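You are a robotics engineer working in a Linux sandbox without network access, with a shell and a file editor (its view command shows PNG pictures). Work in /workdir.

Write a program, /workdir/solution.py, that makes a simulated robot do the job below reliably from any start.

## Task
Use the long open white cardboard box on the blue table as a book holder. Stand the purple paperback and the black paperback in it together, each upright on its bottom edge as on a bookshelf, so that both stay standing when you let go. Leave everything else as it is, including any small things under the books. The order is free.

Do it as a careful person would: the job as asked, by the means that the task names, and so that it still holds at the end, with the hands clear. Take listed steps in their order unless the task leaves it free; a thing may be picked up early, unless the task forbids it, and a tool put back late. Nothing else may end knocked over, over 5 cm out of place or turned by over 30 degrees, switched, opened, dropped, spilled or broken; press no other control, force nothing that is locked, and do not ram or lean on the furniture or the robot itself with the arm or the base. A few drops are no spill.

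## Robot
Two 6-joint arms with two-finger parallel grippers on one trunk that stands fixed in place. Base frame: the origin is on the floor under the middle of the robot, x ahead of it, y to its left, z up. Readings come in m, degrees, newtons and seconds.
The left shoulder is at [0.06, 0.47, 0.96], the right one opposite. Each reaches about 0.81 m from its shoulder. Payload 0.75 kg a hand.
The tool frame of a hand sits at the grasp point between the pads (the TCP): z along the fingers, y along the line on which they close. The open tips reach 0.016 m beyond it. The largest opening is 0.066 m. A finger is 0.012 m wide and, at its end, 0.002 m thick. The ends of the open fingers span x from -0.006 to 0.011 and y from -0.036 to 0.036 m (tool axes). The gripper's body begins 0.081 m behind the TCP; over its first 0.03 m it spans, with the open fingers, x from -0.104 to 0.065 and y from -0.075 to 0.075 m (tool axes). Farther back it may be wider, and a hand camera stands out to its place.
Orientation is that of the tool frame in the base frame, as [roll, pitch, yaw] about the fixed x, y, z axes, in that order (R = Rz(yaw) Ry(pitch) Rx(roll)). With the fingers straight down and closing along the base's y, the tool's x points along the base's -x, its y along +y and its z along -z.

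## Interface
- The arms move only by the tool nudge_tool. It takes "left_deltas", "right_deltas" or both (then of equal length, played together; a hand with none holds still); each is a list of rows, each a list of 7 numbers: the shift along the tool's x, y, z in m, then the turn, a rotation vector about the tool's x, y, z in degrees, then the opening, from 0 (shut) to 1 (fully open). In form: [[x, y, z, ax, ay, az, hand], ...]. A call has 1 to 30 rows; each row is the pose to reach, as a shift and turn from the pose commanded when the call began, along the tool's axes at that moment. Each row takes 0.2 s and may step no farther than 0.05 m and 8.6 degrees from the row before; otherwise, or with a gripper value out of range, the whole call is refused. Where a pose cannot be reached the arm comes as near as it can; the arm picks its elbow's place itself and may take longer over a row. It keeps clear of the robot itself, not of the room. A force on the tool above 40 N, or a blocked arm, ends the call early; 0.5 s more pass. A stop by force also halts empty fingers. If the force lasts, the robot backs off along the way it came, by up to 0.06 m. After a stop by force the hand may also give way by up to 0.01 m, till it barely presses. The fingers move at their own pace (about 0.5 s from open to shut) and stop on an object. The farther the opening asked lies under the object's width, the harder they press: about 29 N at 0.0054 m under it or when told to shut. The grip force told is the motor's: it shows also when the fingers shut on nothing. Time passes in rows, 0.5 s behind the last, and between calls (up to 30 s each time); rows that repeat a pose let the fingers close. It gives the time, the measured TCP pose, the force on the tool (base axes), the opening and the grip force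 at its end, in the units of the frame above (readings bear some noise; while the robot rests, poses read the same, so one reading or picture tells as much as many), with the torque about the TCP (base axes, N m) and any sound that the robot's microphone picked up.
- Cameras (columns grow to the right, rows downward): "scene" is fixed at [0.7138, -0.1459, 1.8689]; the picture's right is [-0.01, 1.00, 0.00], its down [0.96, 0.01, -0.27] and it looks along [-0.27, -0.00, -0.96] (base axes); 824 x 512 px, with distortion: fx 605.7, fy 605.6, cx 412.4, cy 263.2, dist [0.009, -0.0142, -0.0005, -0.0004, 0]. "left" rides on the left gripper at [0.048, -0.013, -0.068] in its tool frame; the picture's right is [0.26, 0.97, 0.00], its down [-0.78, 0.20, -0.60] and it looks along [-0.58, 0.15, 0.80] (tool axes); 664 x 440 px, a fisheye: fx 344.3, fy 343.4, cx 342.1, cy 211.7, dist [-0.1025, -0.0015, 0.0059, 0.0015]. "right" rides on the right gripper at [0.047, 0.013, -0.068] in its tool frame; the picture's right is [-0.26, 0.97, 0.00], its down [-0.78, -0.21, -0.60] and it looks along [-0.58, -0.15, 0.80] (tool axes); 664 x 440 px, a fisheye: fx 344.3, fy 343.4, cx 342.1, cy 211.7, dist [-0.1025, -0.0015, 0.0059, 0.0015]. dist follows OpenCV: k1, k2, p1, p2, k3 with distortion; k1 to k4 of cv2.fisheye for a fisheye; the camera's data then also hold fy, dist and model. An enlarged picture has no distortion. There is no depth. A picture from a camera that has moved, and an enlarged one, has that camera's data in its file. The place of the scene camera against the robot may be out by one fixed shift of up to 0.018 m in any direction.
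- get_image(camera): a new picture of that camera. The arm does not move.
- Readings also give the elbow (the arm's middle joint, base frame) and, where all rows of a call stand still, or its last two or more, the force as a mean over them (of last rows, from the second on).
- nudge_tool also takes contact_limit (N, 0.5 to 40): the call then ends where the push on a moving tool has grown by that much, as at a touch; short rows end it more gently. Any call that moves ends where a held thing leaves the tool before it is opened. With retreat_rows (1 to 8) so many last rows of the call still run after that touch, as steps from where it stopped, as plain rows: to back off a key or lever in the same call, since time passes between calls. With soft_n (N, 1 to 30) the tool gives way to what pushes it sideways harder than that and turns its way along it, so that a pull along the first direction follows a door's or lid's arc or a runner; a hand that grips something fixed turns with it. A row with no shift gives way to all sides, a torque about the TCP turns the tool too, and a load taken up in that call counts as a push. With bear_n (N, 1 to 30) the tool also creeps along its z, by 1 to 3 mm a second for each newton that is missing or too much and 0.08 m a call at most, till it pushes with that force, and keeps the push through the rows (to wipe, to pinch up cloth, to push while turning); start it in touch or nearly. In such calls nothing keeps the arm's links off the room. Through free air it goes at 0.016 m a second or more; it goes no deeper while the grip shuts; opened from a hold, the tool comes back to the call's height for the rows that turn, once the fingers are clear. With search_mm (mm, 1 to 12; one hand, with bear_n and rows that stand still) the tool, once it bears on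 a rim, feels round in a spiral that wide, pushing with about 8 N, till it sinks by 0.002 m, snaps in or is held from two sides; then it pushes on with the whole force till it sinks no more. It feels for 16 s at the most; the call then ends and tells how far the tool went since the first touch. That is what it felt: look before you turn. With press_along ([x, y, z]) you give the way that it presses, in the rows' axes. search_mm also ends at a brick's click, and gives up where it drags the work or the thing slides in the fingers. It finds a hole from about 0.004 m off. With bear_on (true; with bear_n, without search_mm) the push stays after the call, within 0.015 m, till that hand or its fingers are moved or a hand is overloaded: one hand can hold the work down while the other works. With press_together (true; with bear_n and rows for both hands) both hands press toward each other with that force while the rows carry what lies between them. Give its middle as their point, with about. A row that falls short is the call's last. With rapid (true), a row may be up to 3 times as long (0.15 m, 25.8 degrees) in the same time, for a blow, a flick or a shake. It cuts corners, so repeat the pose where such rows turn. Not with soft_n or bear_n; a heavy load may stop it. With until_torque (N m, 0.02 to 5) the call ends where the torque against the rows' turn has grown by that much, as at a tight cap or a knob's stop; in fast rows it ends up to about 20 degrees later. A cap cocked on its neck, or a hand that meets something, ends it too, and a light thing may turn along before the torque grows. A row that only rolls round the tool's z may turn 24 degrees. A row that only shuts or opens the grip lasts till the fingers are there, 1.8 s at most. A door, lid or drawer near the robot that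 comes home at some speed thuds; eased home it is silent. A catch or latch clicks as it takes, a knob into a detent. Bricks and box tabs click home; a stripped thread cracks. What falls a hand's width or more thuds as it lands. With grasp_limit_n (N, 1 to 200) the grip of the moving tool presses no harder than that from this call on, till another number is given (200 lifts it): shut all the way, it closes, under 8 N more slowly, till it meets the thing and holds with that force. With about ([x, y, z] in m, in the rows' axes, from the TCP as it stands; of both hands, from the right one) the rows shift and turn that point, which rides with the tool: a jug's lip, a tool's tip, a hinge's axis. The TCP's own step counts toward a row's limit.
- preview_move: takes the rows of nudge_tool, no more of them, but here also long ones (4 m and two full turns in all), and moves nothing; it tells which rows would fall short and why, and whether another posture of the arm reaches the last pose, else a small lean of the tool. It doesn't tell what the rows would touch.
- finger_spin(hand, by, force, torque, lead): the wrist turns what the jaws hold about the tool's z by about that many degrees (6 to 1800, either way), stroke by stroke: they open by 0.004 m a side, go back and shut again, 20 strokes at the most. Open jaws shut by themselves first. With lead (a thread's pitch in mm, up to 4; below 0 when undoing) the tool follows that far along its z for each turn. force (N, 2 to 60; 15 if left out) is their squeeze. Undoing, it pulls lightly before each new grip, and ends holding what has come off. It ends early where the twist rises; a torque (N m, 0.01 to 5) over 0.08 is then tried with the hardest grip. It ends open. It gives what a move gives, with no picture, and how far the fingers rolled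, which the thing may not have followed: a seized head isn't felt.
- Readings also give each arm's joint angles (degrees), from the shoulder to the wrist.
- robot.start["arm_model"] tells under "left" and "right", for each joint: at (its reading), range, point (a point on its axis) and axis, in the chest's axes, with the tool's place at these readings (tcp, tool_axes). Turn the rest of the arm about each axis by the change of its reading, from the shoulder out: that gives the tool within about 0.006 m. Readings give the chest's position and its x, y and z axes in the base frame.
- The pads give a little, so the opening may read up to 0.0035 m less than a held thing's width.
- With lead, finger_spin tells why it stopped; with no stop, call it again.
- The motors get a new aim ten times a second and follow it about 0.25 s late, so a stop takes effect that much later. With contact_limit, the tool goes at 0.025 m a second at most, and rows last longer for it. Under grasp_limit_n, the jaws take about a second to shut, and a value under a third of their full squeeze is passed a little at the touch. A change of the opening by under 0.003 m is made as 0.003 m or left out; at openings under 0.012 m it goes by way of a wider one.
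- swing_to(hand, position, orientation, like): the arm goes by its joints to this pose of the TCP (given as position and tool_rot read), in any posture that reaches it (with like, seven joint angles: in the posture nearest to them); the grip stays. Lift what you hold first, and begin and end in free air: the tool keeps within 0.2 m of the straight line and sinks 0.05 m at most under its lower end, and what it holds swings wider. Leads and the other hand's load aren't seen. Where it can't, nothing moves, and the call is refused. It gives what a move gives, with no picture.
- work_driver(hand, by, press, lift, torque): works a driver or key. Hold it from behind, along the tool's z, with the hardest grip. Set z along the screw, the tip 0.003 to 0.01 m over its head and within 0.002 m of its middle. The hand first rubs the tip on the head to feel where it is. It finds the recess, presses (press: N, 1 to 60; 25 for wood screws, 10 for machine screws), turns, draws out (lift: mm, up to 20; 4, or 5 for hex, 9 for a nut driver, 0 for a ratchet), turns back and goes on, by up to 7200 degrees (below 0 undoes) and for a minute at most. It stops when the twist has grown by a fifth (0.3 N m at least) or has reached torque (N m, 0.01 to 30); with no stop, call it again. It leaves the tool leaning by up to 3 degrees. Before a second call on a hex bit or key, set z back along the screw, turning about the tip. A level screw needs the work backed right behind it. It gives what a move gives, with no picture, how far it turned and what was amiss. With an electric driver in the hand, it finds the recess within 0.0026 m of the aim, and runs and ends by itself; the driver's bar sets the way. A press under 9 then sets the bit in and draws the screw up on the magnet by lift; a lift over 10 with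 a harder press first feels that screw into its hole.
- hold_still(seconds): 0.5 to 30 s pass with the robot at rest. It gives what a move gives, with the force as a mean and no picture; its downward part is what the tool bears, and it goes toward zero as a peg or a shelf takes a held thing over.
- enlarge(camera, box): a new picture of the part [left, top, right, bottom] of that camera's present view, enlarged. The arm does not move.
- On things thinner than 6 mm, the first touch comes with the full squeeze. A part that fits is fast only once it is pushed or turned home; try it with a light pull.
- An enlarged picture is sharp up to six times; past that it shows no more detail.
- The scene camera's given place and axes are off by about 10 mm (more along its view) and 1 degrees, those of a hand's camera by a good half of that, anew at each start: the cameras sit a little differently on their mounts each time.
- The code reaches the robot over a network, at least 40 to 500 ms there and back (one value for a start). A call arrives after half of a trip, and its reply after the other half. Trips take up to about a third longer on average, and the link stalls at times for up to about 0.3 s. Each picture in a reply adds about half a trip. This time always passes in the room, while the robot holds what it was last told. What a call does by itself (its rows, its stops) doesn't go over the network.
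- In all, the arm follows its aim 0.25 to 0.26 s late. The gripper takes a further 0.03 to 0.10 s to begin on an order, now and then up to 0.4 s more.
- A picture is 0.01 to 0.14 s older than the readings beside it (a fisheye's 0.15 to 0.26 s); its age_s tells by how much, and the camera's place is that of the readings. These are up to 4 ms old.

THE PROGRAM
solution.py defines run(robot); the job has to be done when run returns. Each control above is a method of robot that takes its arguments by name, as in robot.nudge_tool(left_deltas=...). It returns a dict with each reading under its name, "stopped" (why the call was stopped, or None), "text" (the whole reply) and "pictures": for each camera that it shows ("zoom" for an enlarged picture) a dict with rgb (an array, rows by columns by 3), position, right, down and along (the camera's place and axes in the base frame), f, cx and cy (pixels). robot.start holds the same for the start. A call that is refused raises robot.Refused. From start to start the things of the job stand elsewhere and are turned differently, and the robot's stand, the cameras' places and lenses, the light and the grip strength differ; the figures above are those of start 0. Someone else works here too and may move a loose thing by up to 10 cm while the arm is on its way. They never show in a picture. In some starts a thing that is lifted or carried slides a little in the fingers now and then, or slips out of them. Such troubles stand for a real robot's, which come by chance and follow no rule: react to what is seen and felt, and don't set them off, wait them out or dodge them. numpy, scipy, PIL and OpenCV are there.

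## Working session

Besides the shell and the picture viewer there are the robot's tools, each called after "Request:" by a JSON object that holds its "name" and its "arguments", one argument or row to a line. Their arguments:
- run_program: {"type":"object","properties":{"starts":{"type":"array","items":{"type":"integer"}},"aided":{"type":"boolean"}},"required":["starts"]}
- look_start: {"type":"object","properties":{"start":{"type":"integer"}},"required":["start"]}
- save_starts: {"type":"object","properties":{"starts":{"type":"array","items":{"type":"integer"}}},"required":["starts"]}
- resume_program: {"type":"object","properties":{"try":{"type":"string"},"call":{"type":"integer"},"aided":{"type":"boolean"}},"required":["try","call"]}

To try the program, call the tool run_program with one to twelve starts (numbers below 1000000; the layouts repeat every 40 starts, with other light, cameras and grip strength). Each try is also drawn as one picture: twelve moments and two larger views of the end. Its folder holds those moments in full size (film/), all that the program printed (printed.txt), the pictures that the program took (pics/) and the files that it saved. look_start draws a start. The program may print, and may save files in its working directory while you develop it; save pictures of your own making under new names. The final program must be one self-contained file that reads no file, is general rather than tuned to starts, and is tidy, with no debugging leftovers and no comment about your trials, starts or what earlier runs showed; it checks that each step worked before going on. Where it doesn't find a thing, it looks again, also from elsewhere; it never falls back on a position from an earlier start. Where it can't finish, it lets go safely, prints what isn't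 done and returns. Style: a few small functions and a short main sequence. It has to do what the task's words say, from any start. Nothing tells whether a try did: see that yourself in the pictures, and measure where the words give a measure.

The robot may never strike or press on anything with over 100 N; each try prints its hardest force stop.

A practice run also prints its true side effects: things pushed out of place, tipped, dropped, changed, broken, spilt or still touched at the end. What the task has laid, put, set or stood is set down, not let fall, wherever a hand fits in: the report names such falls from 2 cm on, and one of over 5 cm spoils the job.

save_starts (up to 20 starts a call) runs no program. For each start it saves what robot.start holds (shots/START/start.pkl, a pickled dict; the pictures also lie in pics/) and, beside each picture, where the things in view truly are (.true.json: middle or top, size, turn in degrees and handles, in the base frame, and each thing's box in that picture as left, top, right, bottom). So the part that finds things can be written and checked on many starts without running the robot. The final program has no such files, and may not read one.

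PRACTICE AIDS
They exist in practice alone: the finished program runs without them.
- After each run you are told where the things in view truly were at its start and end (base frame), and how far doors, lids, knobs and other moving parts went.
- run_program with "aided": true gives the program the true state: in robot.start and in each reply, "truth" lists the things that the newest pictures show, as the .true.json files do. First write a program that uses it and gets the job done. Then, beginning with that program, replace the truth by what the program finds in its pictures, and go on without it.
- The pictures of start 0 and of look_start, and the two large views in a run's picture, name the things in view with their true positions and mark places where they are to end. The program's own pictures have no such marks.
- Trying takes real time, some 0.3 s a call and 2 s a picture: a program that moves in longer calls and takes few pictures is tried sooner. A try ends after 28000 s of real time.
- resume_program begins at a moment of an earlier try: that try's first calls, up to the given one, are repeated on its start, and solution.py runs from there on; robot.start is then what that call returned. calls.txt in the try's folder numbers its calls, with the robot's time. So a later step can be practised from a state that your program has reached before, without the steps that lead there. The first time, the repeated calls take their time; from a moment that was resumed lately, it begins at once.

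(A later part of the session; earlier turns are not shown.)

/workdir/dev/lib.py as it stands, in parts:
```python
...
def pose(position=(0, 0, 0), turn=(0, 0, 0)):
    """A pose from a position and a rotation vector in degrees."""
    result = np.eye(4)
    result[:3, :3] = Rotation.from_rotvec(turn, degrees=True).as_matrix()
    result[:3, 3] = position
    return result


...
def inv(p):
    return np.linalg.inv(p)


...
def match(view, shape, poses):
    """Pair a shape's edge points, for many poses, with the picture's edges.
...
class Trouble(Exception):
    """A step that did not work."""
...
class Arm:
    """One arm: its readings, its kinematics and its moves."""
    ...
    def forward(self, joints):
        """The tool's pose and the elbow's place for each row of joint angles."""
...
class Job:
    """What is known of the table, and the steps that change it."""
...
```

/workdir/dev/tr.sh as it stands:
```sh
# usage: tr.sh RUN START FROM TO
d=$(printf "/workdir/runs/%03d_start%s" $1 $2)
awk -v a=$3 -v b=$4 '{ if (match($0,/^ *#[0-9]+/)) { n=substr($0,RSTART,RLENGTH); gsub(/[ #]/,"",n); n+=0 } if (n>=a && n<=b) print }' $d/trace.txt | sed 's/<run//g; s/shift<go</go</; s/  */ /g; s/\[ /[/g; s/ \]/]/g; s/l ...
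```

View /workdir/runs/023_start115/film.png

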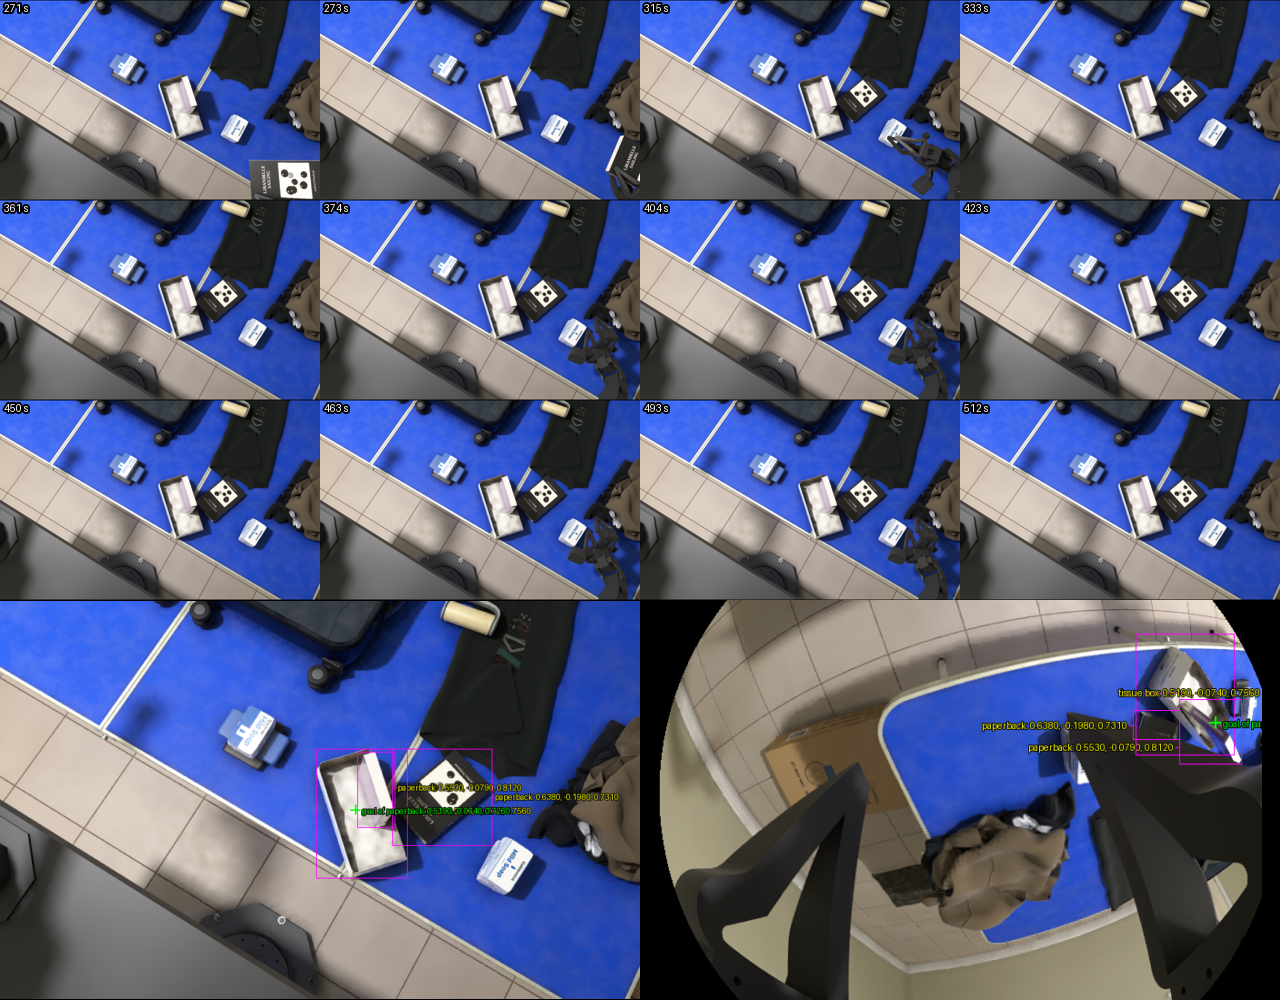

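```bash
cd /workdir/dev; grep -h PLAN ../runs/020_start8[0-9]/trace.txt ../runs/020_start116/trace.txt | cut -c1-70; cat > tmp_force.py <<'EOF'


# forced faults
_grasp=Job.grasp;_grip=grip;_F={'n':0}
def _mode(job):
    t=[t for t in job.robot.start['truth'] if t['name']=='tissue box'][0]
    return {78:'turn',-115:'turn2',96:'giveup',55:'giveup',9:'turn3'}.get(round(t['yaw']))
def _g(job,name,book,move):
    global grip
    m=_mode(job);_F['n']+=1
    d,sl={'turn':[(22,0),(-25,0.0)],'turn2':[(-20,0.008),(0,0),(14,0)],'turn3':[(-14,0.012),(30,0)]}.get(m,[]).__add__([(0,0)]*30)[_F['n']-1]
    grip=lambda a,s:pose((-sl,0,0))@_grip(a,s)
    try: _grasp(job,name,book,move._replace(slant=move.slant+d))
    finally: grip=_grip
    print('FORCED',m,move.slant,d,sl)
    move.arm.slant=move.slant;move.arm.held=inv(grip(move.arm,move.slant))
Job.grasp=_g
_stand=Job.stand
def _s(job,move):
    if _mode(job)=='giveup' and (job.box[0,0]**2<0.1 or job.standing):
        job.steps[move.arm.load]+=4;raise Trouble('forced')
    _stand(job,move)
Job.stand=_s
EOF
cat lib.py dbg.py tmp_force.py > ../solution.py; python3 -m py_compile ../solution.py
```

```text
PLAN black left 60 left 60 [-0.018  0.025  1.   ] 0.31
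PLAN black left 60 left 60 [-0.018  0.025  1.   ] 0.29
PLAN purple right 75 right 75 [ 0.016 -0.022 -1.   ] 0.38
PLAN purple right 75 right 75 [ 0.016 -0.022 -1.   ] 0.37
PLAN black left 60 left 60 [0.018 0.025 1.   ] 0.31
PLAN black left 60 left 60 [0.018 0.025 1.   ] 0.29
PLAN purple right 45 left 60 [-0.007 -0.023  1.   ] 1.08
PLAN purple left 60 left 60 [-0.007 -0.023  1.   ] 0.27
PLAN black left 60 right 75 [ 0.    -0.025  1.   ] 1.3
PLAN black right 75 right 75 [ 0.    -0.025  1.   ] 0.44
PLAN purple right 60 right 60 [-0.027  0.022  1.   ] 0.35
PLAN purple right 60 right 60 [-0.027  0.022  1.   ] 0.29
PLAN purple right 60 right 60 [-0.018 -0.025  1.   ] 0.31
PLAN purple right 60 right 60 [-0.018 -0.025  1.   ] 0.26
PLAN black left 75 left 75 [ 0.027  0.022 -1.   ] 0.46
PLAN black left 75 left 75 [ 0.027  0.022 -1.   ] 0.43
PLAN black left 45 left 45 [0.018 0.025 1.   ] 0.37
PLAN black left 45 left 45 [0.018 0.025 1.   ] 0.2
PLAN purple right 60 left 45 [ 0.004 -0.025  1.   ] 1.15
PLAN purple left 45 left 45 [ 0.004 -0.025  1.   ] 0.19
PLAN black left 75 left 75 [0.018 0.025 1.   ] 0.58
PLAN black left 75 left 75 [0.018 0.025 1.   ] 0.54
PLAN purple right 60 right 60 [-0.013 -0.025  1.   ] 0.3
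PLAN purple right 60 right 60 [-0.013 -0.025  1.   ] 0.29
PLAN black left 60 right 60 [ 0.018 -0.025  1.   ] 1.13
PLAN black right 60 right 60 [ 0.018 -0.025  1.   ] 0.31
PLAN purple right 60 right 60 [-0.015  0.026  1.   ] 0.3
PLAN purple right 60 right 60 [-0.015  0.026  1.   ] 0.3
PLAN purple right 60 left 75 [0.    0.025 1.   ] 1.18
PLAN purple left 75 left 75 [0.    0.025 1.   ] 0.35
PLAN black left 45 left 45 [-0.037 -0.029  1.   ] 0.49
PLAN black left 45 left 45 [-0.037 -0.029  1.   ] 0.34
PLAN purple right 60 left 75 [0.018 0.025 1.   ] 1.21
PLAN purple left 75 left 75 [0.018 0.025 1.   ] 0.36
PLAN black left 60 left 60 [-0.031 -0.025  1.   ] 0.42
PLAN black left 60 left 60 [-0.031 -0.025  1.   ] 0.34
PLAN purple right 60 right 60 [ 0.018 -0.025  1.   ] 0.33
PLAN purple right 60 right 60 [ 0.018 -0.025  1.   ] 0.26
PLAN black left 60 right 75 [-0.017  0.028  1.   ] 1.18
PLAN black right 75 right 75 [-0.017  0.028  1.   ] 0.38
```

Request:
{"name": "run_program", "arguments": {
  "starts": [84,83,86,80,116],
  "aided": true
}}

```text
start 84: the program ran to its end; ended at 258 s after 184 calls; force stops 0; side effects: none; picture: runs/024_start84/film.png
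truly, at the start (base frame, m): paperback middle [0.501, -0.188, 0.799], turned 88.0 degrees; tissue box middle [0.487, 0.042, 0.756], turned 78.0 degrees; paperback middle [0.5, 0.307, 0.799], turned 88.0 degrees; soap box middle [0.5, -0.2, 0.737], turned -180.0 degrees; soap box middle [0.5, 0.3, 0.771], turned -180.0 degrees; power bank middle [0.5, 0.3, 0.746], turned -180.0 degrees; wallet middle [0.5, 0.3, 0.729], turned -180.0 degrees
truly, at the end (base frame, m): paperback middle [0.509, 0.019, 0.812], turned -12.0 degrees; tissue box middle [0.487, 0.042, 0.756], turned 78.0 degrees; paperback middle [0.474, 0.059, 0.812], turned -10.0 degrees
truly, parts that move: back right wheel turns from 0 (shut) to 360 (open) degrees: 0 at the start, 0 to 0 on the way, 0 at the end; back left wheel turns from 0 (shut) to 360 (open) degrees: -0 at the start, -0 to -0 on the way, -0 at the end; back right castor turns from 0 (shut) to 360 (open) degrees: -2.2 at the start, -2.2 to -2.2 on the way, -2.2 at the end; back left castor turns from 0 (shut) to 360 (open) degrees: 2.2 at the start, 2.2 to 2.2 on the way, 2.2 at the end; lid inner wheel turns from 0 (shut) to 360 (open) degrees: 0 at the start, 0 to 0 on the way, 0 at the end; lid inner castor turns from 0 (shut) to 360 (open) degrees: 1.9 at the start, 1.9 to 1.9 on the way, 1.9 at the end
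TROUBLE #118 the book is not to be seen at the box see<g<measure<lower_in<stand<_s<advance
The purple book stands in the box. The black book stands in the box.

start 83: the program ran to its end; ended at 365 s after 238 calls; force stops 0; side effects: none; picture: runs/024_start83/film.png
truly, at the start (base frame, m): paperback middle [0.551, -0.188, 0.799], turned 88.0 degrees; tissue box middle [0.562, 0.077, 0.756], turned -115.0 degrees; paperback middle [0.55, 0.307, 0.799], turned 88.0 degrees; power bank middle [0.55, 0.3, 0.746], turned -180.0 degrees; wallet middle [0.55, 0.3, 0.729], turned 180.0 degrees; back left wheel middle [0.728, 0.249, 0.754], turned to -0.0 degrees (shut 0.0, open 360.0); back left castor middle [0.748, 0.239, 0.754], turned to 2.2 degrees (shut 0.0, open 360.0)
truly, at the end (base frame, m): paperback middle [0.533, 0.075, 0.812], turned -24.0 degrees; tissue box middle [0.562, 0.074, 0.756], turned -115.0 degrees; paperback middle [0.623, 0.25, 0.774], turned -8.0 degrees
truly, parts that move: back left wheel turns from 0 (shut) to 360 (open) degrees: -0 at the start, -0 to 2.9 on the way, 2.9 at the end; back left castor turns from 0 (shut) to 360 (open) degrees: 2.2 at the start, 2.2 to 14.8 on the way, 14.8 at the end; back right wheel turns from 0 (shut) to 360 (open) degrees: 0 at the start, 0 to 0 on the way, -0 at the end; back right castor turns from 0 (shut) to 360 (open) degrees: -2.2 at the start, -2.2 to -2.2 on the way, -2.2 at the end; lid inner wheel turns from 0 (shut) to 360 (open) degrees: 0 at the start, 0 to 0 on the way, 0 at the end; lid inner castor turns from 0 (shut) to 360 (open) degrees: 1.9 at the start, 1.9 to 2 on the way, 2 at the end
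TROUBLE #40 the right hand's camera does not show the black book where it should be see_close<grasp<_g<hand_over<advance
TROUBLE #55 the left arm stopped: stopped (left hand): the held thing left the tool; the commanded pose is now the measured one call<swing<travel<travel<lay_down<advance
TROUBLE #76 the left hand's camera does not show the black book where it should be see_close<grasp<_g<take<advance
TROUBLE #97 the left hand's camera does not show the black book where it should be see_close<grasp<_g<take<advance
TROUBLE #117 the left hand's camera does not show the black book where it should be see_close<grasp<_g<take<advance
TROUBLE #137 the left hand's camera does not show the black book where it should be see_close<grasp<_g<take<advance
TROUBLE #162 the left hand's camera does not show the black book where it should be see_close<grasp<_g<take<advance
The purple book stands in the box. Not done: the black book does not stand upright in the box.

start 86: the program ran to its end; ended at 254 s after 161 calls; force stops 0; side effects: none; picture: runs/024_start86/film.png
truly, at the start (base frame, m): paperback middle [0.551, -0.238, 0.799], turned 88.0 degrees; tissue box middle [0.521, -0.003, 0.756], turned 9.0 degrees; paperback middle [0.55, 0.257, 0.799], turned 88.0 degrees; soap box middle [0.55, 0.25, 0.771], turned 180.0 degrees; power bank middle [0.55, 0.25, 0.746], turned -180.0 degrees; wallet middle [0.55, 0.25, 0.729], turned 180.0 degrees; soap box middle [0.55, -0.25, 0.737], turned 180.0 degrees
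truly, at the end (base frame, m): paperback middle [0.508, -0.042, 0.812], turned -81.0 degrees; tissue box middle [0.521, -0.003, 0.756], turned 9.0 degrees; paperback middle [0.533, 0.021, 0.812], turned 100.0 degrees
truly, parts that move: back right wheel turns from 0 (shut) to 360 (open) degrees: 0 at the start, 0 to 0 on the way, 0 at the end; back right castor turns from 0 (shut) to 360 (open) degrees: -2.2 at the start, -2.2 to -2.2 on the way, -2.2 at the end; lid inner wheel turns from 0 (shut) to 360 (open) degrees: 0 at the start, 0 to 0 on the way, 0 at the end; lid inner castor turns from 0 (shut) to 360 (open) degrees: 1.9 at the start, 1.9 to 1.9 on the way, 1.9 at the end; back left wheel turns from 0 (shut) to 360 (open) degrees: -0 at the start, -0 to -0 on the way, -0 at the end; back left castor turns from 0 (shut) to 360 (open) degrees: 2.2 at the start, 2.2 to 2.2 on the way, 2.2 at the end
The purple book stands in the box. The black book stands in the box.

start 80: the program ran to its end; ended at 120 s after 71 calls; force stops 0; side effects: none; picture: runs/024_start80/film.png
truly, at the start (base frame, m): paperback middle [0.551, -0.188, 0.799], turned 88.0 degrees; tissue box middle [0.527, 0.01, 0.756], turned 96.0 degrees; paperback middle [0.55, 0.307, 0.799], turned 88.0 degrees; power bank middle [0.55, 0.3, 0.746], turned -180.0 degrees; wallet middle [0.55, 0.3, 0.729], turned 180.0 degrees
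truly, at the end (base frame, m): paperback middle [0.551, -0.188, 0.799], turned 88.0 degrees; tissue box middle [0.527, 0.01, 0.756], turned 96.0 degrees; paperback middle [0.549, 0.309, 0.799], turned 98.0 degrees
truly, parts that move: lid inner wheel turns from 0 (shut) to 360 (open) degrees: 0 at the start, 0 to 0 on the way, 0 at the end; lid inner castor turns from 0 (shut) to 360 (open) degrees: 1.9 at the start, 1.9 to 1.9 on the way, 1.9 at the end; back right wheel turns from 0 (shut) to 360 (open) degrees: 0 at the start, 0 to 0 on the way, 0 at the end; back right castor turns from 0 (shut) to 360 (open) degrees: -2.2 at the start, -2.2 to -2.2 on the way, -2.2 at the end; lid outer wheel turns from 0 (shut) to 360 (open) degrees: -0 at the start, -0 to -0 on the way, -0 at the end; back left wheel turns from 0 (shut) to 360 (open) degrees: -0 at the start, -0 to -0 on the way, -0 at the end; back left castor turns from 0 (shut) to 360 (open) degrees: 2.2 at the start, 2.2 to 2.2 on the way, 2.2 at the end
TROUBLE #30 forced _s<advance
TROUBLE #40 forced _s<advance
Not done: the purple book does not stand upright in the box. Not done: the black book does not stand upright in the box.

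start 116: the program ran to its end; ended at 270 s after 195 calls; force stops 0; side effects: none; picture: runs/024_start116/film.png
truly, at the start (base frame, m): paperback middle [0.502, -0.239, 0.802], turned 0.0 degrees; tissue box middle [0.466, -0.078, 0.756], turned 55.0 degrees; paperback middle [0.5, 0.257, 0.799], turned 88.0 degrees; soap box middle [0.5, 0.25, 0.771], turned 180.0 degrees; soap box middle [0.5, -0.25, 0.737], turned -180.0 degrees; power bank middle [0.5, 0.25, 0.746], turned -180.0 degrees; wallet middle [0.5, 0.25, 0.729], turned 180.0 degrees
truly, at the end (base frame, m): paperback middle [0.504, -0.073, 0.812], turned -34.0 degrees; tissue box middle [0.466, -0.078, 0.756], turned 55.0 degrees; paperback middle [0.509, -0.231, 0.802], turned 0.0 degrees
truly, parts that move: back left wheel turns from 0 (shut) to 360 (open) degrees: -0 at the start, -0 to -0 on the way, -0 at the end; back left castor turns from 0 (shut) to 360 (open) degrees: 2.2 at the start, 2.2 to 2.2 on the way, 2.2 at the end; back right wheel turns from 0 (shut) to 360 (open) degrees: 0 at the start, 0 to 0 on the way, 0 at the end; back right castor turns from 0 (shut) to 360 (open) degrees: -2.2 at the start, -2.2 to -2.2 on the way, -2.2 at the end; lid inner wheel turns from 0 (shut) to 360 (open) degrees: 0 at the start, 0 to 0 on the way, 0 at the end; lid inner castor turns from 0 (shut) to 360 (open) degrees: 1.9 at the start, 1.9 to 1.9 on the way, 1.9 at the end
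TROUBLE #153 forced _s<advance
TROUBLE #164 forced _s<advance
The purple book stands in the box. Not done: the black book does not stand upright in the box.
```

```bash
cd /workdir/dev; sh tr.sh 24 83 20 57 200 | grep -v "see_held 0.[0-4]"; grep -hE "FORCED|PLAN|SEEN" ../runs/024_start84/trace.txt ../runs/024_start86/trace.txt | cut -c1-150
```

```text
#20 left pap[0.551 -0.188 0.799] y88 t90 f0.788 tis[0.562 0.077 0.756] y-115 t0 f0.720 pap[0.55 0.307 0.799] y88 t90 f0.788
 fit see_close<grasp 0.92 n312 at [0.555 0.318 0.796] h-1.4 lean [-1. -1.] step [0. 5. -9.] [0.6 0.7 -0.4]
 #21 t30 l go<grasp<_g p[0.44 0.396 0.809] q[-14 46 138 125 87 88] F[-6 0 11] w0.0660 
#22 left pap[0.551 -0.188 0.799] y88 t90 f0.788 tis[0.562 0.077 0.756] y-115 t0 f0.720 pap[0.55 0.307 0.799] y88 t90 f0.788
 fit see_close<grasp 0.94 n312 at [0.557 0.313 0.795] h-2.1 lean [-1.6 -1.5] step [3. -5. -1.] [-0.5 0.6 -0.7]
 #23 t32 l go<grasp<_g p[0.474 0.348 0.805] q[-2 47 132 135 84 93] F[-9 1 10] w0.0660 
#24 left pap[0.551 -0.188 0.799] y88 t90 f0.788 tis[0.562 0.077 0.756] y-115 t0 f0.720 pap[0.55 0.307 0.799] y88 t90 f0.788
 fit see_close<grasp 0.95 n312 at [0.552 0.318 0.797] h-2.3 lean [-1.6 -1.7] step [-5. 4. 1.] [-0.1 0. -0.2]
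 #25 t34 l go<grasp<_g p[0.474 0.349 0.804] q[-3 47 132 135 84 93] F[3 -1 5] w0.0660 
 #26 t35 l go<grasp<_g p[0.472 0.352 0.805] q[-3 47 132 134 84 93] F[9 -1 2] w0.0660 
#27 left pap[0.551 -0.188 0.799] y88 t90 f0.788 tis[0.562 0.077 0.756] y-115 t0 f0.720 pap[0.55 0.307 0.799] y88 t90 f0.788
 fit see_close<grasp 0.95 n312 at [0.552 0.318 0.797] h-2.5 lean [-1.6 -1.5] step [-0. 1. 0.] [0.1 0. -0.1]
 #28 t38 l set_fingers<grasp<_g<take p[0.471 0.352 0.805] q[-3 47 132 134 84 93] F[6 -1 0] w0.0218 
FORCED turn2 60 -20 0.008
 #29 t40 l go<take<advance p[0.47 0.352 0.96] q[-3 11 140 128 63 117] F[5 1 -14] w0.0216 
 #30 t41 l swing<travel<travel<hand_over p[0.509 0.212 0.979] q[18 18 123 138 53 116] F[-13 7 2] w0.0216 
 #31 t42 l swing<travel<travel<hand_over p[0.477 0.037 1.015] q[39 24 105 148 42 115] F[-13 13 0] w0.0216 
 #32 t43 l go<hand_over<advance p[0.479 0.032 1.023] q[40 24 104 149 41 114] F[-10 11 -3] w0.0216 
 #33 t44 l go<hand_over<advance p[0.479 0.032 1.023] q[40 24 103 148 41 115] F[-7 4 -5] w0.0216 
 #34 t45 l go<hand_over<advance p[0.48 0.033 1.026] q[40 24 103 148 42 115] F[3 -3 -7] w0.0216 
 #35 t46 r swing<travel<travel<grasp p[0.427 -0.642 1.158] q[-12 -10 91 -29 71 -7] F[-14 2 -9] w0.0660 
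 #36 t48 r swing<travel<travel<grasp p[0.558 -0.607 1.265] q[-3 -2 84 -59 39 7] F[-14 0 -7] w0.0660 
 #37 t49 r swing<travel<travel<grasp p[0.638 -0.445 1.324] q[5 5 77 -86 8 19] F[-16 -1 -2] w0.0660 
 #38 t51 r swing<travel<travel<grasp p[0.633 -0.257 1.272] q[14 12 70 -117 -23 34] F[-20 -4 -9] w0.0660 
 #39 t52 r swing<travel<travel<grasp p[0.572 -0.164 1.145] q[22 20 62 -148 -54 49] F[-21 -8 -12] w0.0660 
#40 right pap[0.551 -0.188 0.799] y88 t90 f0.788 tis[0.562 0.077 0.756] y-115 t0 f0.720 pap[0.55 -0.048 1.027] y-115 t90 f1.013
 fit see_close<grasp 0.35 n312 at [0.562 0.062 1.086] h-3.5 lean [-2.9 5.2] step [12. 62. 56.] [5.3 2.8 -3.7]
Trouble: the right hand's camera does not show the black book where it should be.
TROUBLE #40 the right hand's camera does not show the black book where it should be
#41 scene pap[0.551 -0.188 0.799] y88 t90 f0.788 tis[0.562 0.077 0.756] y-115 t0 f0.720 pap[0.55 -0.048 1.027] y-116 t90 f1.014
 #42 t56 l set_fingers<draw_back<_d p[0.48 0.033 1.03] q[39 24 103 148 42 115] F[4 -4 -6] w0.0216 
 #43 t57 r go<draw_back<_d p[0.572 -0.164 1.145] q[23 20 62 -148 -54 49] F[-15 -6 -7] w0.0660 
 #44 t58 l go<draw_back<_d p[0.48 0.034 1.066] q[39 20 101 143 36 122] F[-1 0 -13] w0.0216 
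 #45 t60 r swing<travel<travel<park p[0.643 -0.25 1.249] q[14 15 69 -119 -24 35] F[23 5 7] w0.0660 
 #46 t61 r swing<travel<travel<park p[0.65 -0.439 1.31] q[6 7 76 -89 7 21] F[19 2 0] w0.0660 
 #47 t63 r swing<travel<travel<park p[0.569 -0.605 1.259] q[-3 -1 83 -60 38 8] F[18 0 7] w0.0660 
 #48 t64 r swing<travel<travel<park p[0.435 -0.643 1.161] q[-12 -9 90 -30 70 -6] F[16 -3 8] w0.0660 
 #49 t66 r swing<travel<travel<park p[0.305 -0.562 1.114] q[-20 -17 98 0 100 -20] F[13 -4 7] w0.0660 
 #50 t67 l swing<travel<travel<check_hold p[0.48 0.082 1.023] q[34 20 111 142 46 118] F[2 -3 4] w0.0216 
#51 scene pap[0.551 -0.188 0.799] y88 t90 f0.788 tis[0.562 0.077 0.756] y-115 t0 f0.720 pap[0.549 0.002 1.017] y-90 t89 f1.001
 fit <genexpr><see_held 0.86 n240 at [0.557 0.009 1.014] h-23.8 lean [-1.7 1.8] step [26. 3. -7.] [1.7 0.6 6.1]
 fit <genexpr><see_held 0.86 n238 at [0.557 0.01 1.014] h-23.6 lean [-2.1 3.5] step [19. -19. -7.] [3.5 0.7 -8.8]
 fit <genexpr><see_held 0.85 n238 at [0.557 0.009 1.015] h-23.4 lean [-2.4 3.2] step [6. -39. -7.] [3.3 0.6 -23.6]
 #52 t72 l swing<travel<travel<park p[0.505 0.269 1.009] q[10 11 127 132 56 120] F[17 -5 -9] w0.0216 
 #53 t73 l swing<travel<travel<park p[0.447 0.409 1.015] q[-14 -1 144 123 66 122] F[15 1 -11] w0.0216 
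#54 scene pap[0.551 -0.188 0.799] y88 t90 f0.788 tis[0.562 0.077 0.756] y-115 t0 f0.720 pap[0.545 0.36 1.004] y-38 t85 f0.982
SURVEY box [0.569 0.086 0.72] 65 {'purple': (array([0.558, -0.18 , 0.798]), -8), 'black': (array([0.557, 0.314, 0.801]), -5)} {}
PLAN black left 36.09915753672327 left 36.09915753672327 [0.018 -0.025 -1.] 10.11
 #55 t77 l swing<travel<travel<lay_down p[0.477 0.345 0.966] q[2 9 141 139 60 110] F[2 -2 1] w0.0000 stopped (left hand): the held thing left the tool; the commanded pose is now the measured one ['sto
Trouble: the left arm stopped: stopped (left hand): the held thing left the tool; the commanded pose is now the measured one.
TROUBLE #55 the left arm stopped: stopped (left hand): the held thing left the tool; the commanded pose is now the measured one
#56 scene pap[0.551 -0.188 0.799] y88 t90 f0.788 tis[0.562 0.074 0.756] y-115 t0 f0.720 pap[0.622 0.25 0.774] y-8 t60 f0.720
 #57 t78 l set_fingers<draw_back<_d p[0.477 0.345 0.966] q[2 9 141 139 60 110] F[2 -2 1] w0.0000 
PLAN purple right 60 right 60 [-0.018 -0.025  1.   ] 0.31
FORCED turn 60 22 0
PLAN purple right 60 right 60 [-0.018 -0.025  1.   ] 0.26
SEEN #46 at [-154.  -38.  324.] lean [-21.6   3.6] err [2. 4. 1.] true tilt 23 foot 216
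SEEN #50 at [-117.  -23.  314.] lean [-0.1  0. ] err [ 4.  4. -0.] true tilt 0 foot 221
SEEN #55 at [-18. -27. 198.] lean [ 0.2 -0.3] err [ 3.  2. -5.] true tilt 0 foot 111
SEEN #58 at [-15. -26. 144.] lean [0.3 0.3] err [ 2.  2. -3.] true tilt 1 foot 54
SEEN #62 at [-15. -24.  87.] lean [-0.4 -0. ] err [ 3.  2. -5.] true tilt 0 foot 0
SEEN #68 at [-15. -25.  88.] lean [-0.4  0.1] err [ 3.  1. -4.] true tilt 0 foot 0
PLAN black left 75 left 75 [ 0.02   0.025 -1.   ] 0.41
FORCED turn 75 -25 0.0
PLAN black left 75 left 75 [ 0.02   0.025 -1.   ] 0.38
PLAN black left 51.48001579347138 left 51.48001579347138 [ 0.02   0.025 -1.   ] 1.05
SEEN #154 at [114.   4. 298.] lean [-5.9 -1.9] err [ 3.  2. -5.] true tilt 6 foot 205
SEEN #157 at [120.  26. 315.] lean [0.8 0.6] err [ 3.  3. -1.] true tilt 0 foot 224
SEEN #162 at [ 16.  22. 210.] lean [-0.6 -1.1] err [0. 3. 3.] true tilt 1 foot 114
SEEN #165 at [ 22.  21. 164.] lean [-1.3 -1.5] err [5. 4. 3.] true tilt 2 foot 68
SEEN #170 at [21. 19. 96.] lean [-0.3 -2.1] err [6. 5. 3.] true tilt 1 foot 0
SEEN #176 at [16. 20. 96.] lean [ 0.5 -0.5] err [2. 4. 4.] true tilt 0 foot 0
PLAN black left 75 left 75 [0.018 0.025 1.   ] 0.58
FORCED turn3 75 -14 0.012
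PLAN black left 75 left 75 [0.018 0.025 1.   ] 0.55
SEEN #50 at [-75.  28. 309.] lean [-17.4   1.4] err [-1.  2.  7.] true tilt 18 foot 196
SEEN #55 at [-81.  22. 302.] lean [-0.2  0.2] err [2. 1. 8.] true tilt 1 foot 202
SEEN #60 at [ 13.  25. 203.] lean [-0.3 -0.3] err [-2.  1.  7.] true tilt 0 foot 103
SEEN #63 at [ 12.  25. 137.] lean [-0.3 -0.9] err [-2.  1.  7.] true tilt 1 foot 38
SEEN #67 at [13. 24. 98.] lean [ 0.  -0.9] err [-2.  1.  6.] true tilt 1 foot 0
SEEN #73 at [14. 22. 98.] lean [ 0.1 -1. ] err [-1.  1.  6.] true tilt 0 foot 0
PLAN purple right 60 right 60 [-0.021 -0.028  1.   ] 0.33
FORCED turn3 60 30 0
PLAN purple right 60 right 60 [-0.021 -0.028  1.   ] 0.32
SEEN #123 at [-151.  -15.  312.] lean [-17.7  -4.3] err [2. 8. 2.] true tilt 19 foot 204
SEEN #128 at [-124.  -33.  310.] lean [-1.5  3.2] err [1. 5. 2.] true tilt 4 foot 215
SEEN #131 at [-122.  -25.  310.] lean [-0.3  0.1] err [1. 5. 1.] true tilt 1 foot 217
SEEN #135 at [-23. -26. 205.] lean [-0.7  0.1] err [-3.  4.  0.] true tilt 1 foot 113
SEEN #138 at [-21. -22. 138.] lean [-0.7 -0.6] err [-2.  5. -1.] true tilt 0 foot 46
SEEN #141 at [-20. -27. 139.] lean [ 0.1 -0.2] err [-3.  5. -1.] true tilt 1 foot 46
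SEEN #145 at [-21. -29.  90.] lean [-0.4  0.6] err [-2.  5. -2.] true tilt 1 foot 0
SEEN #151 at [-21. -32.  90.] lean [-0.6  0.2] err [-2.  5. -2.] true tilt 0 foot 0
```

View /workdir/runs/024_start83/film.png

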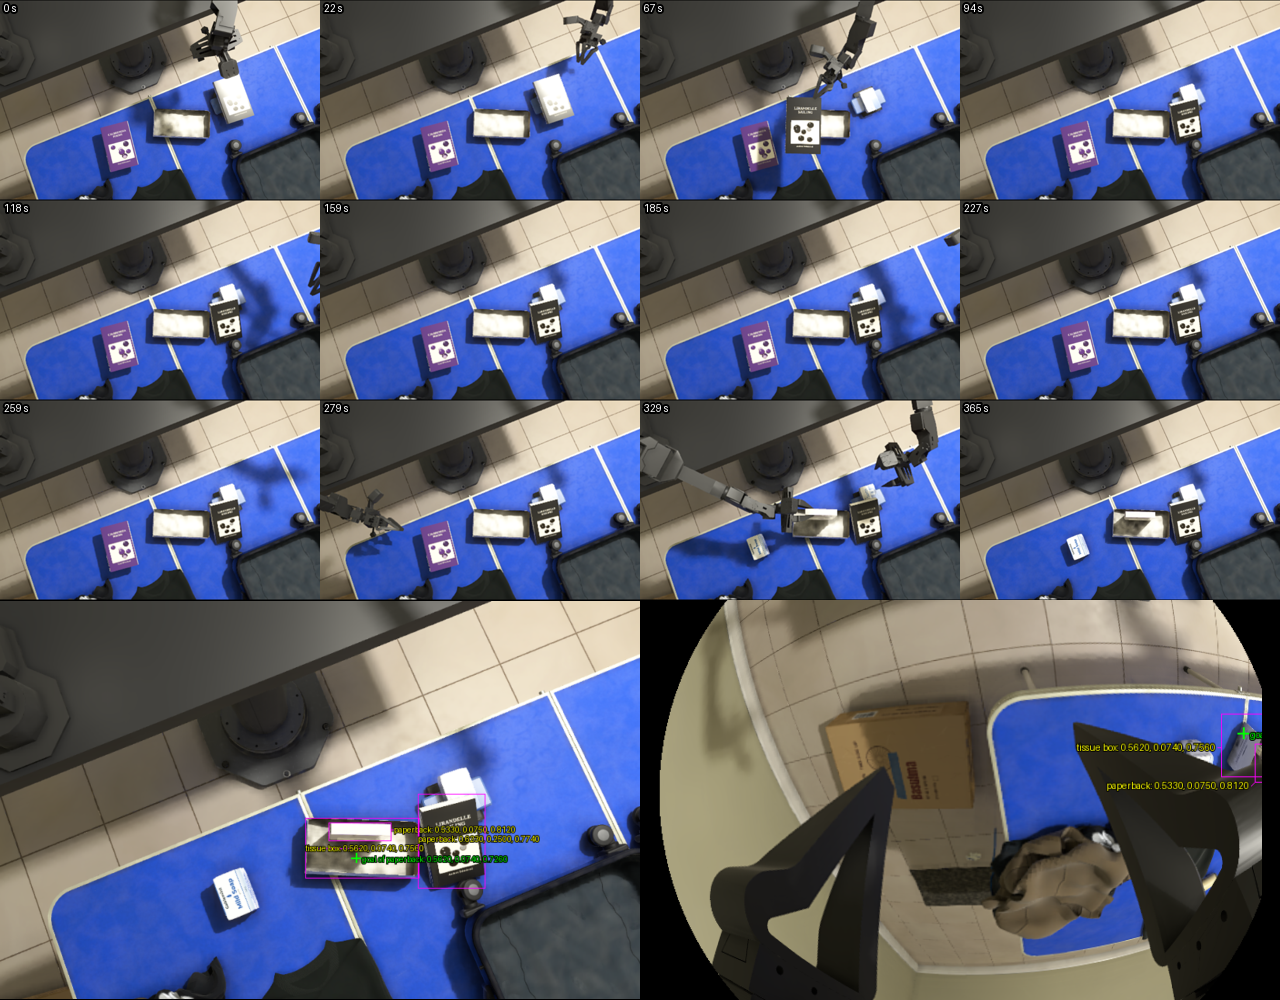

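```bash
cd /workdir/dev; for d in 024_start116 024_start80 018_start35 018_start36 017_start3 018_start37; do echo == $d; grep -E "^#|PLAN|set_fingers<grasp" ../runs/$d/trace.txt | awk '/PLAN/{print substr($0,1,36); next} /set_fingers/{print "grasp",$1,$2,$3; next} {s=$0; while (match(s,/pap\[[^]]*\] y-?[0-9]+ t[0-9]+/)) {p=substr(s,RSTART,RLENGTH); s=substr(s,RSTART+RLENGTH); n=split(p,a,/[][ ]+/); if (a[4]>0.95 && substr(a[6],2)+0>60) print "   ",$1,$2,p}}' | head -30; done
```

```text
== 024_start116
PLAN purple right 60 right 60 [ 0.01
grasp #33 t40 r
    #37 scene pap[ 0.497 -0.354  1.012] y-6 t84
PLAN purple right 60 right 60 [ 0.01
    #41 scene pap[ 0.498 -0.355  1.013] y-5 t84
    #42 left pap[ 0.498 -0.355  1.013] y-5 t84
PLAN black left 60 right 75 [-0.008 
grasp #104 t146 l
    #116 right pap[ 0.551 -0.006  1.019] y-64 t89
    #122 right pap[ 0.552 -0.006  1.02 ] y-66 t89
    #126 right pap[ 0.552 -0.006  1.021] y-67 t89
    #129 right pap[ 0.552 -0.006  1.021] y-68 t89
    #132 right pap[ 0.552 -0.006  1.021] y-68 t89
    #134 right pap[ 0.552 -0.006  1.021] y-68 t89
grasp #135 t182 r
    #152 scene pap[ 0.505 -0.354  1.004] y33 t84
    #153 scene pap[ 0.504 -0.354  1.002] y32 t83
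PLAN black right 75 right 75 [-0.008
    #154 scene pap[ 0.504 -0.354  1.002] y31 t83
    #160 scene pap[ 0.534 -0.02   0.992] y46 t84
    #163 scene pap[ 0.523 -0.368  0.989] y11 t81
    #164 scene pap[ 0.522 -0.368  0.989] y11 t81
PLAN black right 57.35109655971805 r
    #165 scene pap[ 0.522 -0.368  0.989] y11 t81
    #171 scene pap[ 0.542 -0.039  0.997] y36 t85
    #174 scene pap[ 0.532 -0.376  0.989] y15 t82
    #175 scene pap[ 0.531 -0.376  0.988] y15 t82
== 024_start80
PLAN black left 60 left 60 [-0.018  
grasp #27 t41 l
    #30 scene pap[0.554 0.389 1.   ] y-10 t85
PLAN black left 60 left 60 [-0.018  
    #31 scene pap[0.553 0.389 1.   ] y-9 t85
    #37 scene pap[0.582 0.064 0.999] y-25 t85
    #40 scene pap[0.557 0.392 0.999] y-9 t85
PLAN black left 60 left 60 [-0.018  
    #41 scene pap[0.557 0.392 1.   ] y-9 t85
    #47 scene pap[0.583 0.06  0.999] y-26 t85
    #50 scene pap[0.563 0.397 0.999] y-7 t85
== 018_start35
PLAN purple right 75 right 75 [ 0.01
grasp #32 t42 r
    #45 scene pap[ 0.543 -0.417  1.046] y-125 t92
PLAN purple right 75 right 75 [ 0.01
    #48 scene pap[ 0.542 -0.417  1.044] y-120 t91
    #49 left pap[ 0.542 -0.417  1.044] y-120 t91
PLAN black left 60 right 75 [-0.015 
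grasp #124 t174 l
    #136 right pap[0.585 0.018 1.018] y14 t86
    #140 right pap[0.586 0.018 1.02 ] y16 t86
    #142 right pap[0.585 0.018 1.021] y17 t86
    #146 right pap[0.585 0.018 1.021] y17 t86
grasp #149 t205 r
    #150 scene pap[0.585 0.018 1.022] y18 t86
    #165 scene pap[0.553 0.403 1.01 ] y31 t86
    #166 scene pap[0.552 0.403 1.01 ] y31 t86
PLAN black left 60 right 75 [-0.015 
    #177 right pap[0.585 0.019 1.019] y15 t86
    #182 right pap[0.585 0.019 1.021] y17 t86
    #185 right pap[0.585 0.019 1.022] y18 t86
    #188 right pap[0.585 0.019 1.023] y18 t86
grasp #192 t260 r
    #212 scene pap[ 0.382 -0.411  1.046] y-38 t93
    #213 scene pap[ 0.382 -0.411  1.046] y-38 t93
PLAN black right 75 right 75 [-0.015
    #217 scene pap[ 0.381 -0.411  1.046] y-38 t93
    #218 left pap[ 0.381 -0.411  1.046] y-38 t93
    #228 left pap[ 0.43  -0.193  1.191] y-44 t134
    #229 scene pap[ 0.43  -0.194  1.191] y-44 t134
    #230 scene pap[ 0.43  -0.193  1.191] y-44 t134
== 018_start36
PLAN purple right 60 right 60 [ 0.01
grasp #31 t39 r
    #35 scene pap[ 0.508 -0.366  1.   ] y7 t83
PLAN purple right 60 right 60 [ 0.01
    #39 scene pap[ 0.509 -0.367  1.001] y9 t84
    #40 left pap[ 0.509 -0.367  1.001] y9 t84
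PLAN black left 60 right 75 [-0.014 
grasp #95 t137 l
    #107 right pap[ 0.556 -0.001  1.019] y-57 t89
    #113 right pap[ 0.556 -0.001  1.02 ] y-62 t89
    #116 right pap[0.556 0.    1.021] y-63 t89
    #119 right pap[0.556 0.    1.021] y-64 t90
grasp #123 t171 r
    #140 scene pap[ 0.509 -0.372  1.004] y24 t85
    #141 scene pap[ 0.509 -0.372  1.004] y23 t84
PLAN black right 75 right 75 [-0.014
    #144 scene pap[ 0.508 -0.372  1.003] y22 t84
    #145 left pap[ 0.508 -0.372  1.003] y22 t84
== 017_start3
PLAN black left 60 right 75 [ 0.    
grasp #27 t36 l
    #39 right pap[ 0.545 -0.011  1.031] y-171 t93
    #45 right pap[ 0.545 -0.011  1.033] y-172 t93
    #48 right pap[ 0.545 -0.011  1.033] y-172 t93
    #51 right pap[ 0.545 -0.011  1.034] y-172 t93
grasp #53 t72 r
    #72 scene pap[ 0.5   -0.386  1.011] y103 t91
PLAN black right 75 right 75 [ 0.   
    #76 scene pap[ 0.499 -0.386  1.01 ] y99 t90
    #77 left pap[ 0.499 -0.386  1.01 ] y99 t90
PLAN purple right 60 right 60 [-0.02
grasp #137 t202 r
    #141 scene pap[ 0.503 -0.351  1.004] y59 t89
    #142 scene pap[ 0.503 -0.352  1.005] y65 t89
PLAN purple right 60 right 60 [-0.02
    #146 scene pap[ 0.504 -0.352  1.006] y73 t89
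    #147 left pap[ 0.504 -0.352  1.006] y74 t89
== 018_start37
PLAN black left 60 right 60 [ 0.018 
grasp #32 t44 l
    #42 right pap[ 0.546 -0.013  1.023] y-143 t91
    #49 right pap[ 0.545 -0.013  1.026] y-155 t91
    #52 right pap[ 0.545 -0.013  1.027] y-158 t91
    #55 right pap[ 0.545 -0.013  1.028] y-161 t91
grasp #59 t78 r
    #70 scene pap[ 0.534 -0.396  1.016] y-49 t89
PLAN black right 60 right 60 [ 0.018
    #74 scene pap[ 0.533 -0.396  1.016] y-47 t89
    #75 left pap[ 0.533 -0.396  1.016] y-47 t89
PLAN purple right 60 right 60 [-0.00
grasp #133 t200 r
    #136 scene pap[ 0.524 -0.387  1.013] y-42 t88
    #137 scene pap[ 0.524 -0.387  1.014] y-43 t88
PLAN purple right 60 right 60 [-0.00
    #140 scene pap[ 0.525 -0.387  1.015] y-44 t88
    #141 left pap[ 0.525 -0.387  1.016] y-44 t88
```

```bash
cd /workdir/dev; cat > t_creep.py <<'EOF'
import re,glob,numpy as np,sys
from lib import *
class R: Refused=Exception
for d in sorted(sum((glob.glob('/workdir/runs/%s*'%r) for r in sys.argv[1:]),[])):
    out=[];first=False
    for l in open(d+'/trace.txt'):
        m=re.match(r'PLAN (\w+) (\w)\w+ ([\d.]+) (\w)\w+ ([\d.]+)',l)
        if m: name,sl,side=m[1],float(m[5]),m[4]
        m=re.match(r'\s+#(\d+) t(\d+) (\w) (\S+) p\[(.*?)\] q\[(.*?)\].* w([\d.]+)',l)
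        if m:
            t=int(m[2])
            if m[4].startswith('set_fingers<grasp'): t0=t;ho='hand_over' in m[4] or 'H' ==0;first=True;w0=float(m[7])
            if m[3]==side: q=np.array(m[6].split(),float);w=float(m[7])
        m=re.match(r'SEEN #\d+ at \[(.*?)\] lean \[(.*?)\]',l)
        if m and first:
            first=False;a=Arm(R,'left' if side=='l' else 'right',{});b=a.forward(q)[0][0]@inv(grip(a,sl))
            le=np.array(m[2].split(),float)-np.degrees(b[2,1:3])
            out.append('%s %s%d %s dt%3d turn %5.1f side %5.1f w%.4f'%(name[:3],side,sl,'H' if ho else '-',t-t0,le[0]*a.sign,le[1]*a.sign,w))
    print(d[-12:],' | '.join(out))
EOF
python3 t_creep.py 019 020
```

```text
Traceback (most recent call last):
  File "/workdir/dev/t_creep.py", line 13, in <module>
    if m[3]==side: q=np.array(m[6].split(),float);w=float(m[7])
             ^^^^
NameError: name 'side' is not defined. Did you mean: 'slice'?
```

```bash
cd /workdir/dev; sed -i 's/out=\[\];first=False/out=[];first=False;side=None/' t_creep.py; python3 t_creep.py 019 020
```

```text
/019_start42 bla l75 - dt 38 turn  -0.2 side  -0.1 w0.0216 | pur l75 H dt 46 turn  10.1 side   0.3 w0.0216
/019_start43 bla r75 H dt 62 turn   2.0 side  -6.6 w0.0216 | pur r60 - dt 27 turn   1.4 side  -4.4 w0.0216
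/019_start52 pur l60 H dt 34 turn  -4.3 side   1.3 w0.0218 | bla l60 - dt 20 turn  -4.0 side   0.4 w0.0218
/019_start54 pur r60 - dt 25 turn -15.7 side  -2.3 w0.0218 | bla r75 H dt 48 turn   1.0 side  -1.2 w0.0218
/019_start57 bla r75 H dt 44 turn  -5.7 side  -1.7 w0.0216 | pur r60 - dt 21 turn   5.8 side   0.3 w0.0216
/019_start61 bla l45 - dt 25 turn   1.6 side  -3.3 w0.0216 | pur l45 H dt 36 turn   5.7 side  -2.5 w0.0216
/019_start65 bla l75 - dt 21 turn  -5.4 side  -2.2 w0.0215 | pur r60 - dt 23 turn   2.3 side   3.0 w0.0215
/019_start66 bla r45 H dt 38 turn  -0.2 side  -1.6 w0.0215 | pur r75 - dt 44 turn   0.4 side  -2.7 w0.0215
/019_start72 pur l75 H dt 53 turn -12.8 side  -2.5 w0.0216 | bla l75 - dt 37 turn  -5.6 side  -1.9 w0.0214
/019_start75 pur r45 - dt 21 turn  -6.7 side   6.5 w0.0218 | bla r75 H dt 49 turn   2.4 side   6.8 w0.0218
/019_start76 pur r60 - dt 21 turn  -0.3 side  -1.3 w0.0215 | bla r75 H dt 48 turn   0.4 side   1.5 w0.0215
/019_start79 pur l75 H dt 47 turn  -1.3 side   0.2 w0.0215 | bla l60 - dt 20 turn  -1.2 side   0.0 w0.0215
020_start115 pur r75 - dt 37 turn  -6.3 side   6.8 w0.0216 | bla r75 H dt 87 turn  -5.2 side   5.7 w0.0220
020_start116 pur r60 - dt 20 turn   8.3 side   1.6 w0.0217 | bla r75 H dt 47 turn  -6.5 side   0.9 w0.0217
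/020_start80 bla l60 - dt 21 turn   3.9 side   0.4 w0.0218 | pur r75 - dt 38 turn  -5.9 side  -2.0 w0.0215
/020_start81 bla l60 - dt 35 turn -10.2 side  -2.3 w0.0217 | pur l60 H dt 43 turn   1.7 side  -0.7 w0.0217
/020_start83 bla r75 H dt 44 turn -11.8 side  -5.7 w0.0216 | pur r60 - dt 21 turn   0.2 side  -5.6 w0.0216
/020_start84 pur r60 - dt 21 turn   1.1 side  -2.5 w0.0216 | bla l75 - dt 21 turn  -4.5 side   0.5 w0.0216
/020_start85 bla l45 - dt 21 turn  -2.6 side   3.1 w0.0217 | pur l45 H dt 32 turn  -2.6 side   1.9 w0.0217
/020_start86 bla l75 - dt 24 turn  -7.5 side   1.0 w0.0216 | pur r60 - dt 25 turn   7.8 side   2.3 w0.0216
/020_start87 bla r60 H dt 34 turn   1.5 side   3.7 w0.0216 | pur r60 - dt 19 turn  -0.2 side   1.1 w0.0216
/020_start88 pur l75 H dt 43 turn  -0.6 side  -2.0 w0.0216 | bla l45 - dt 19 turn  -0.7 side  -0.2 w0.0216
/020_start89 pur l75 H dt 54 turn   6.0 side  -0.8 w0.0217 | bla l60 - dt 26 turn  -8.7 side  -1.3 w0.0217
/020_start97 pur r75 - dt 45 turn   4.8 side  -1.8 w0.0216 | bla r75 H dt 54 turn   3.5 side  -3.8 w0.0214
```

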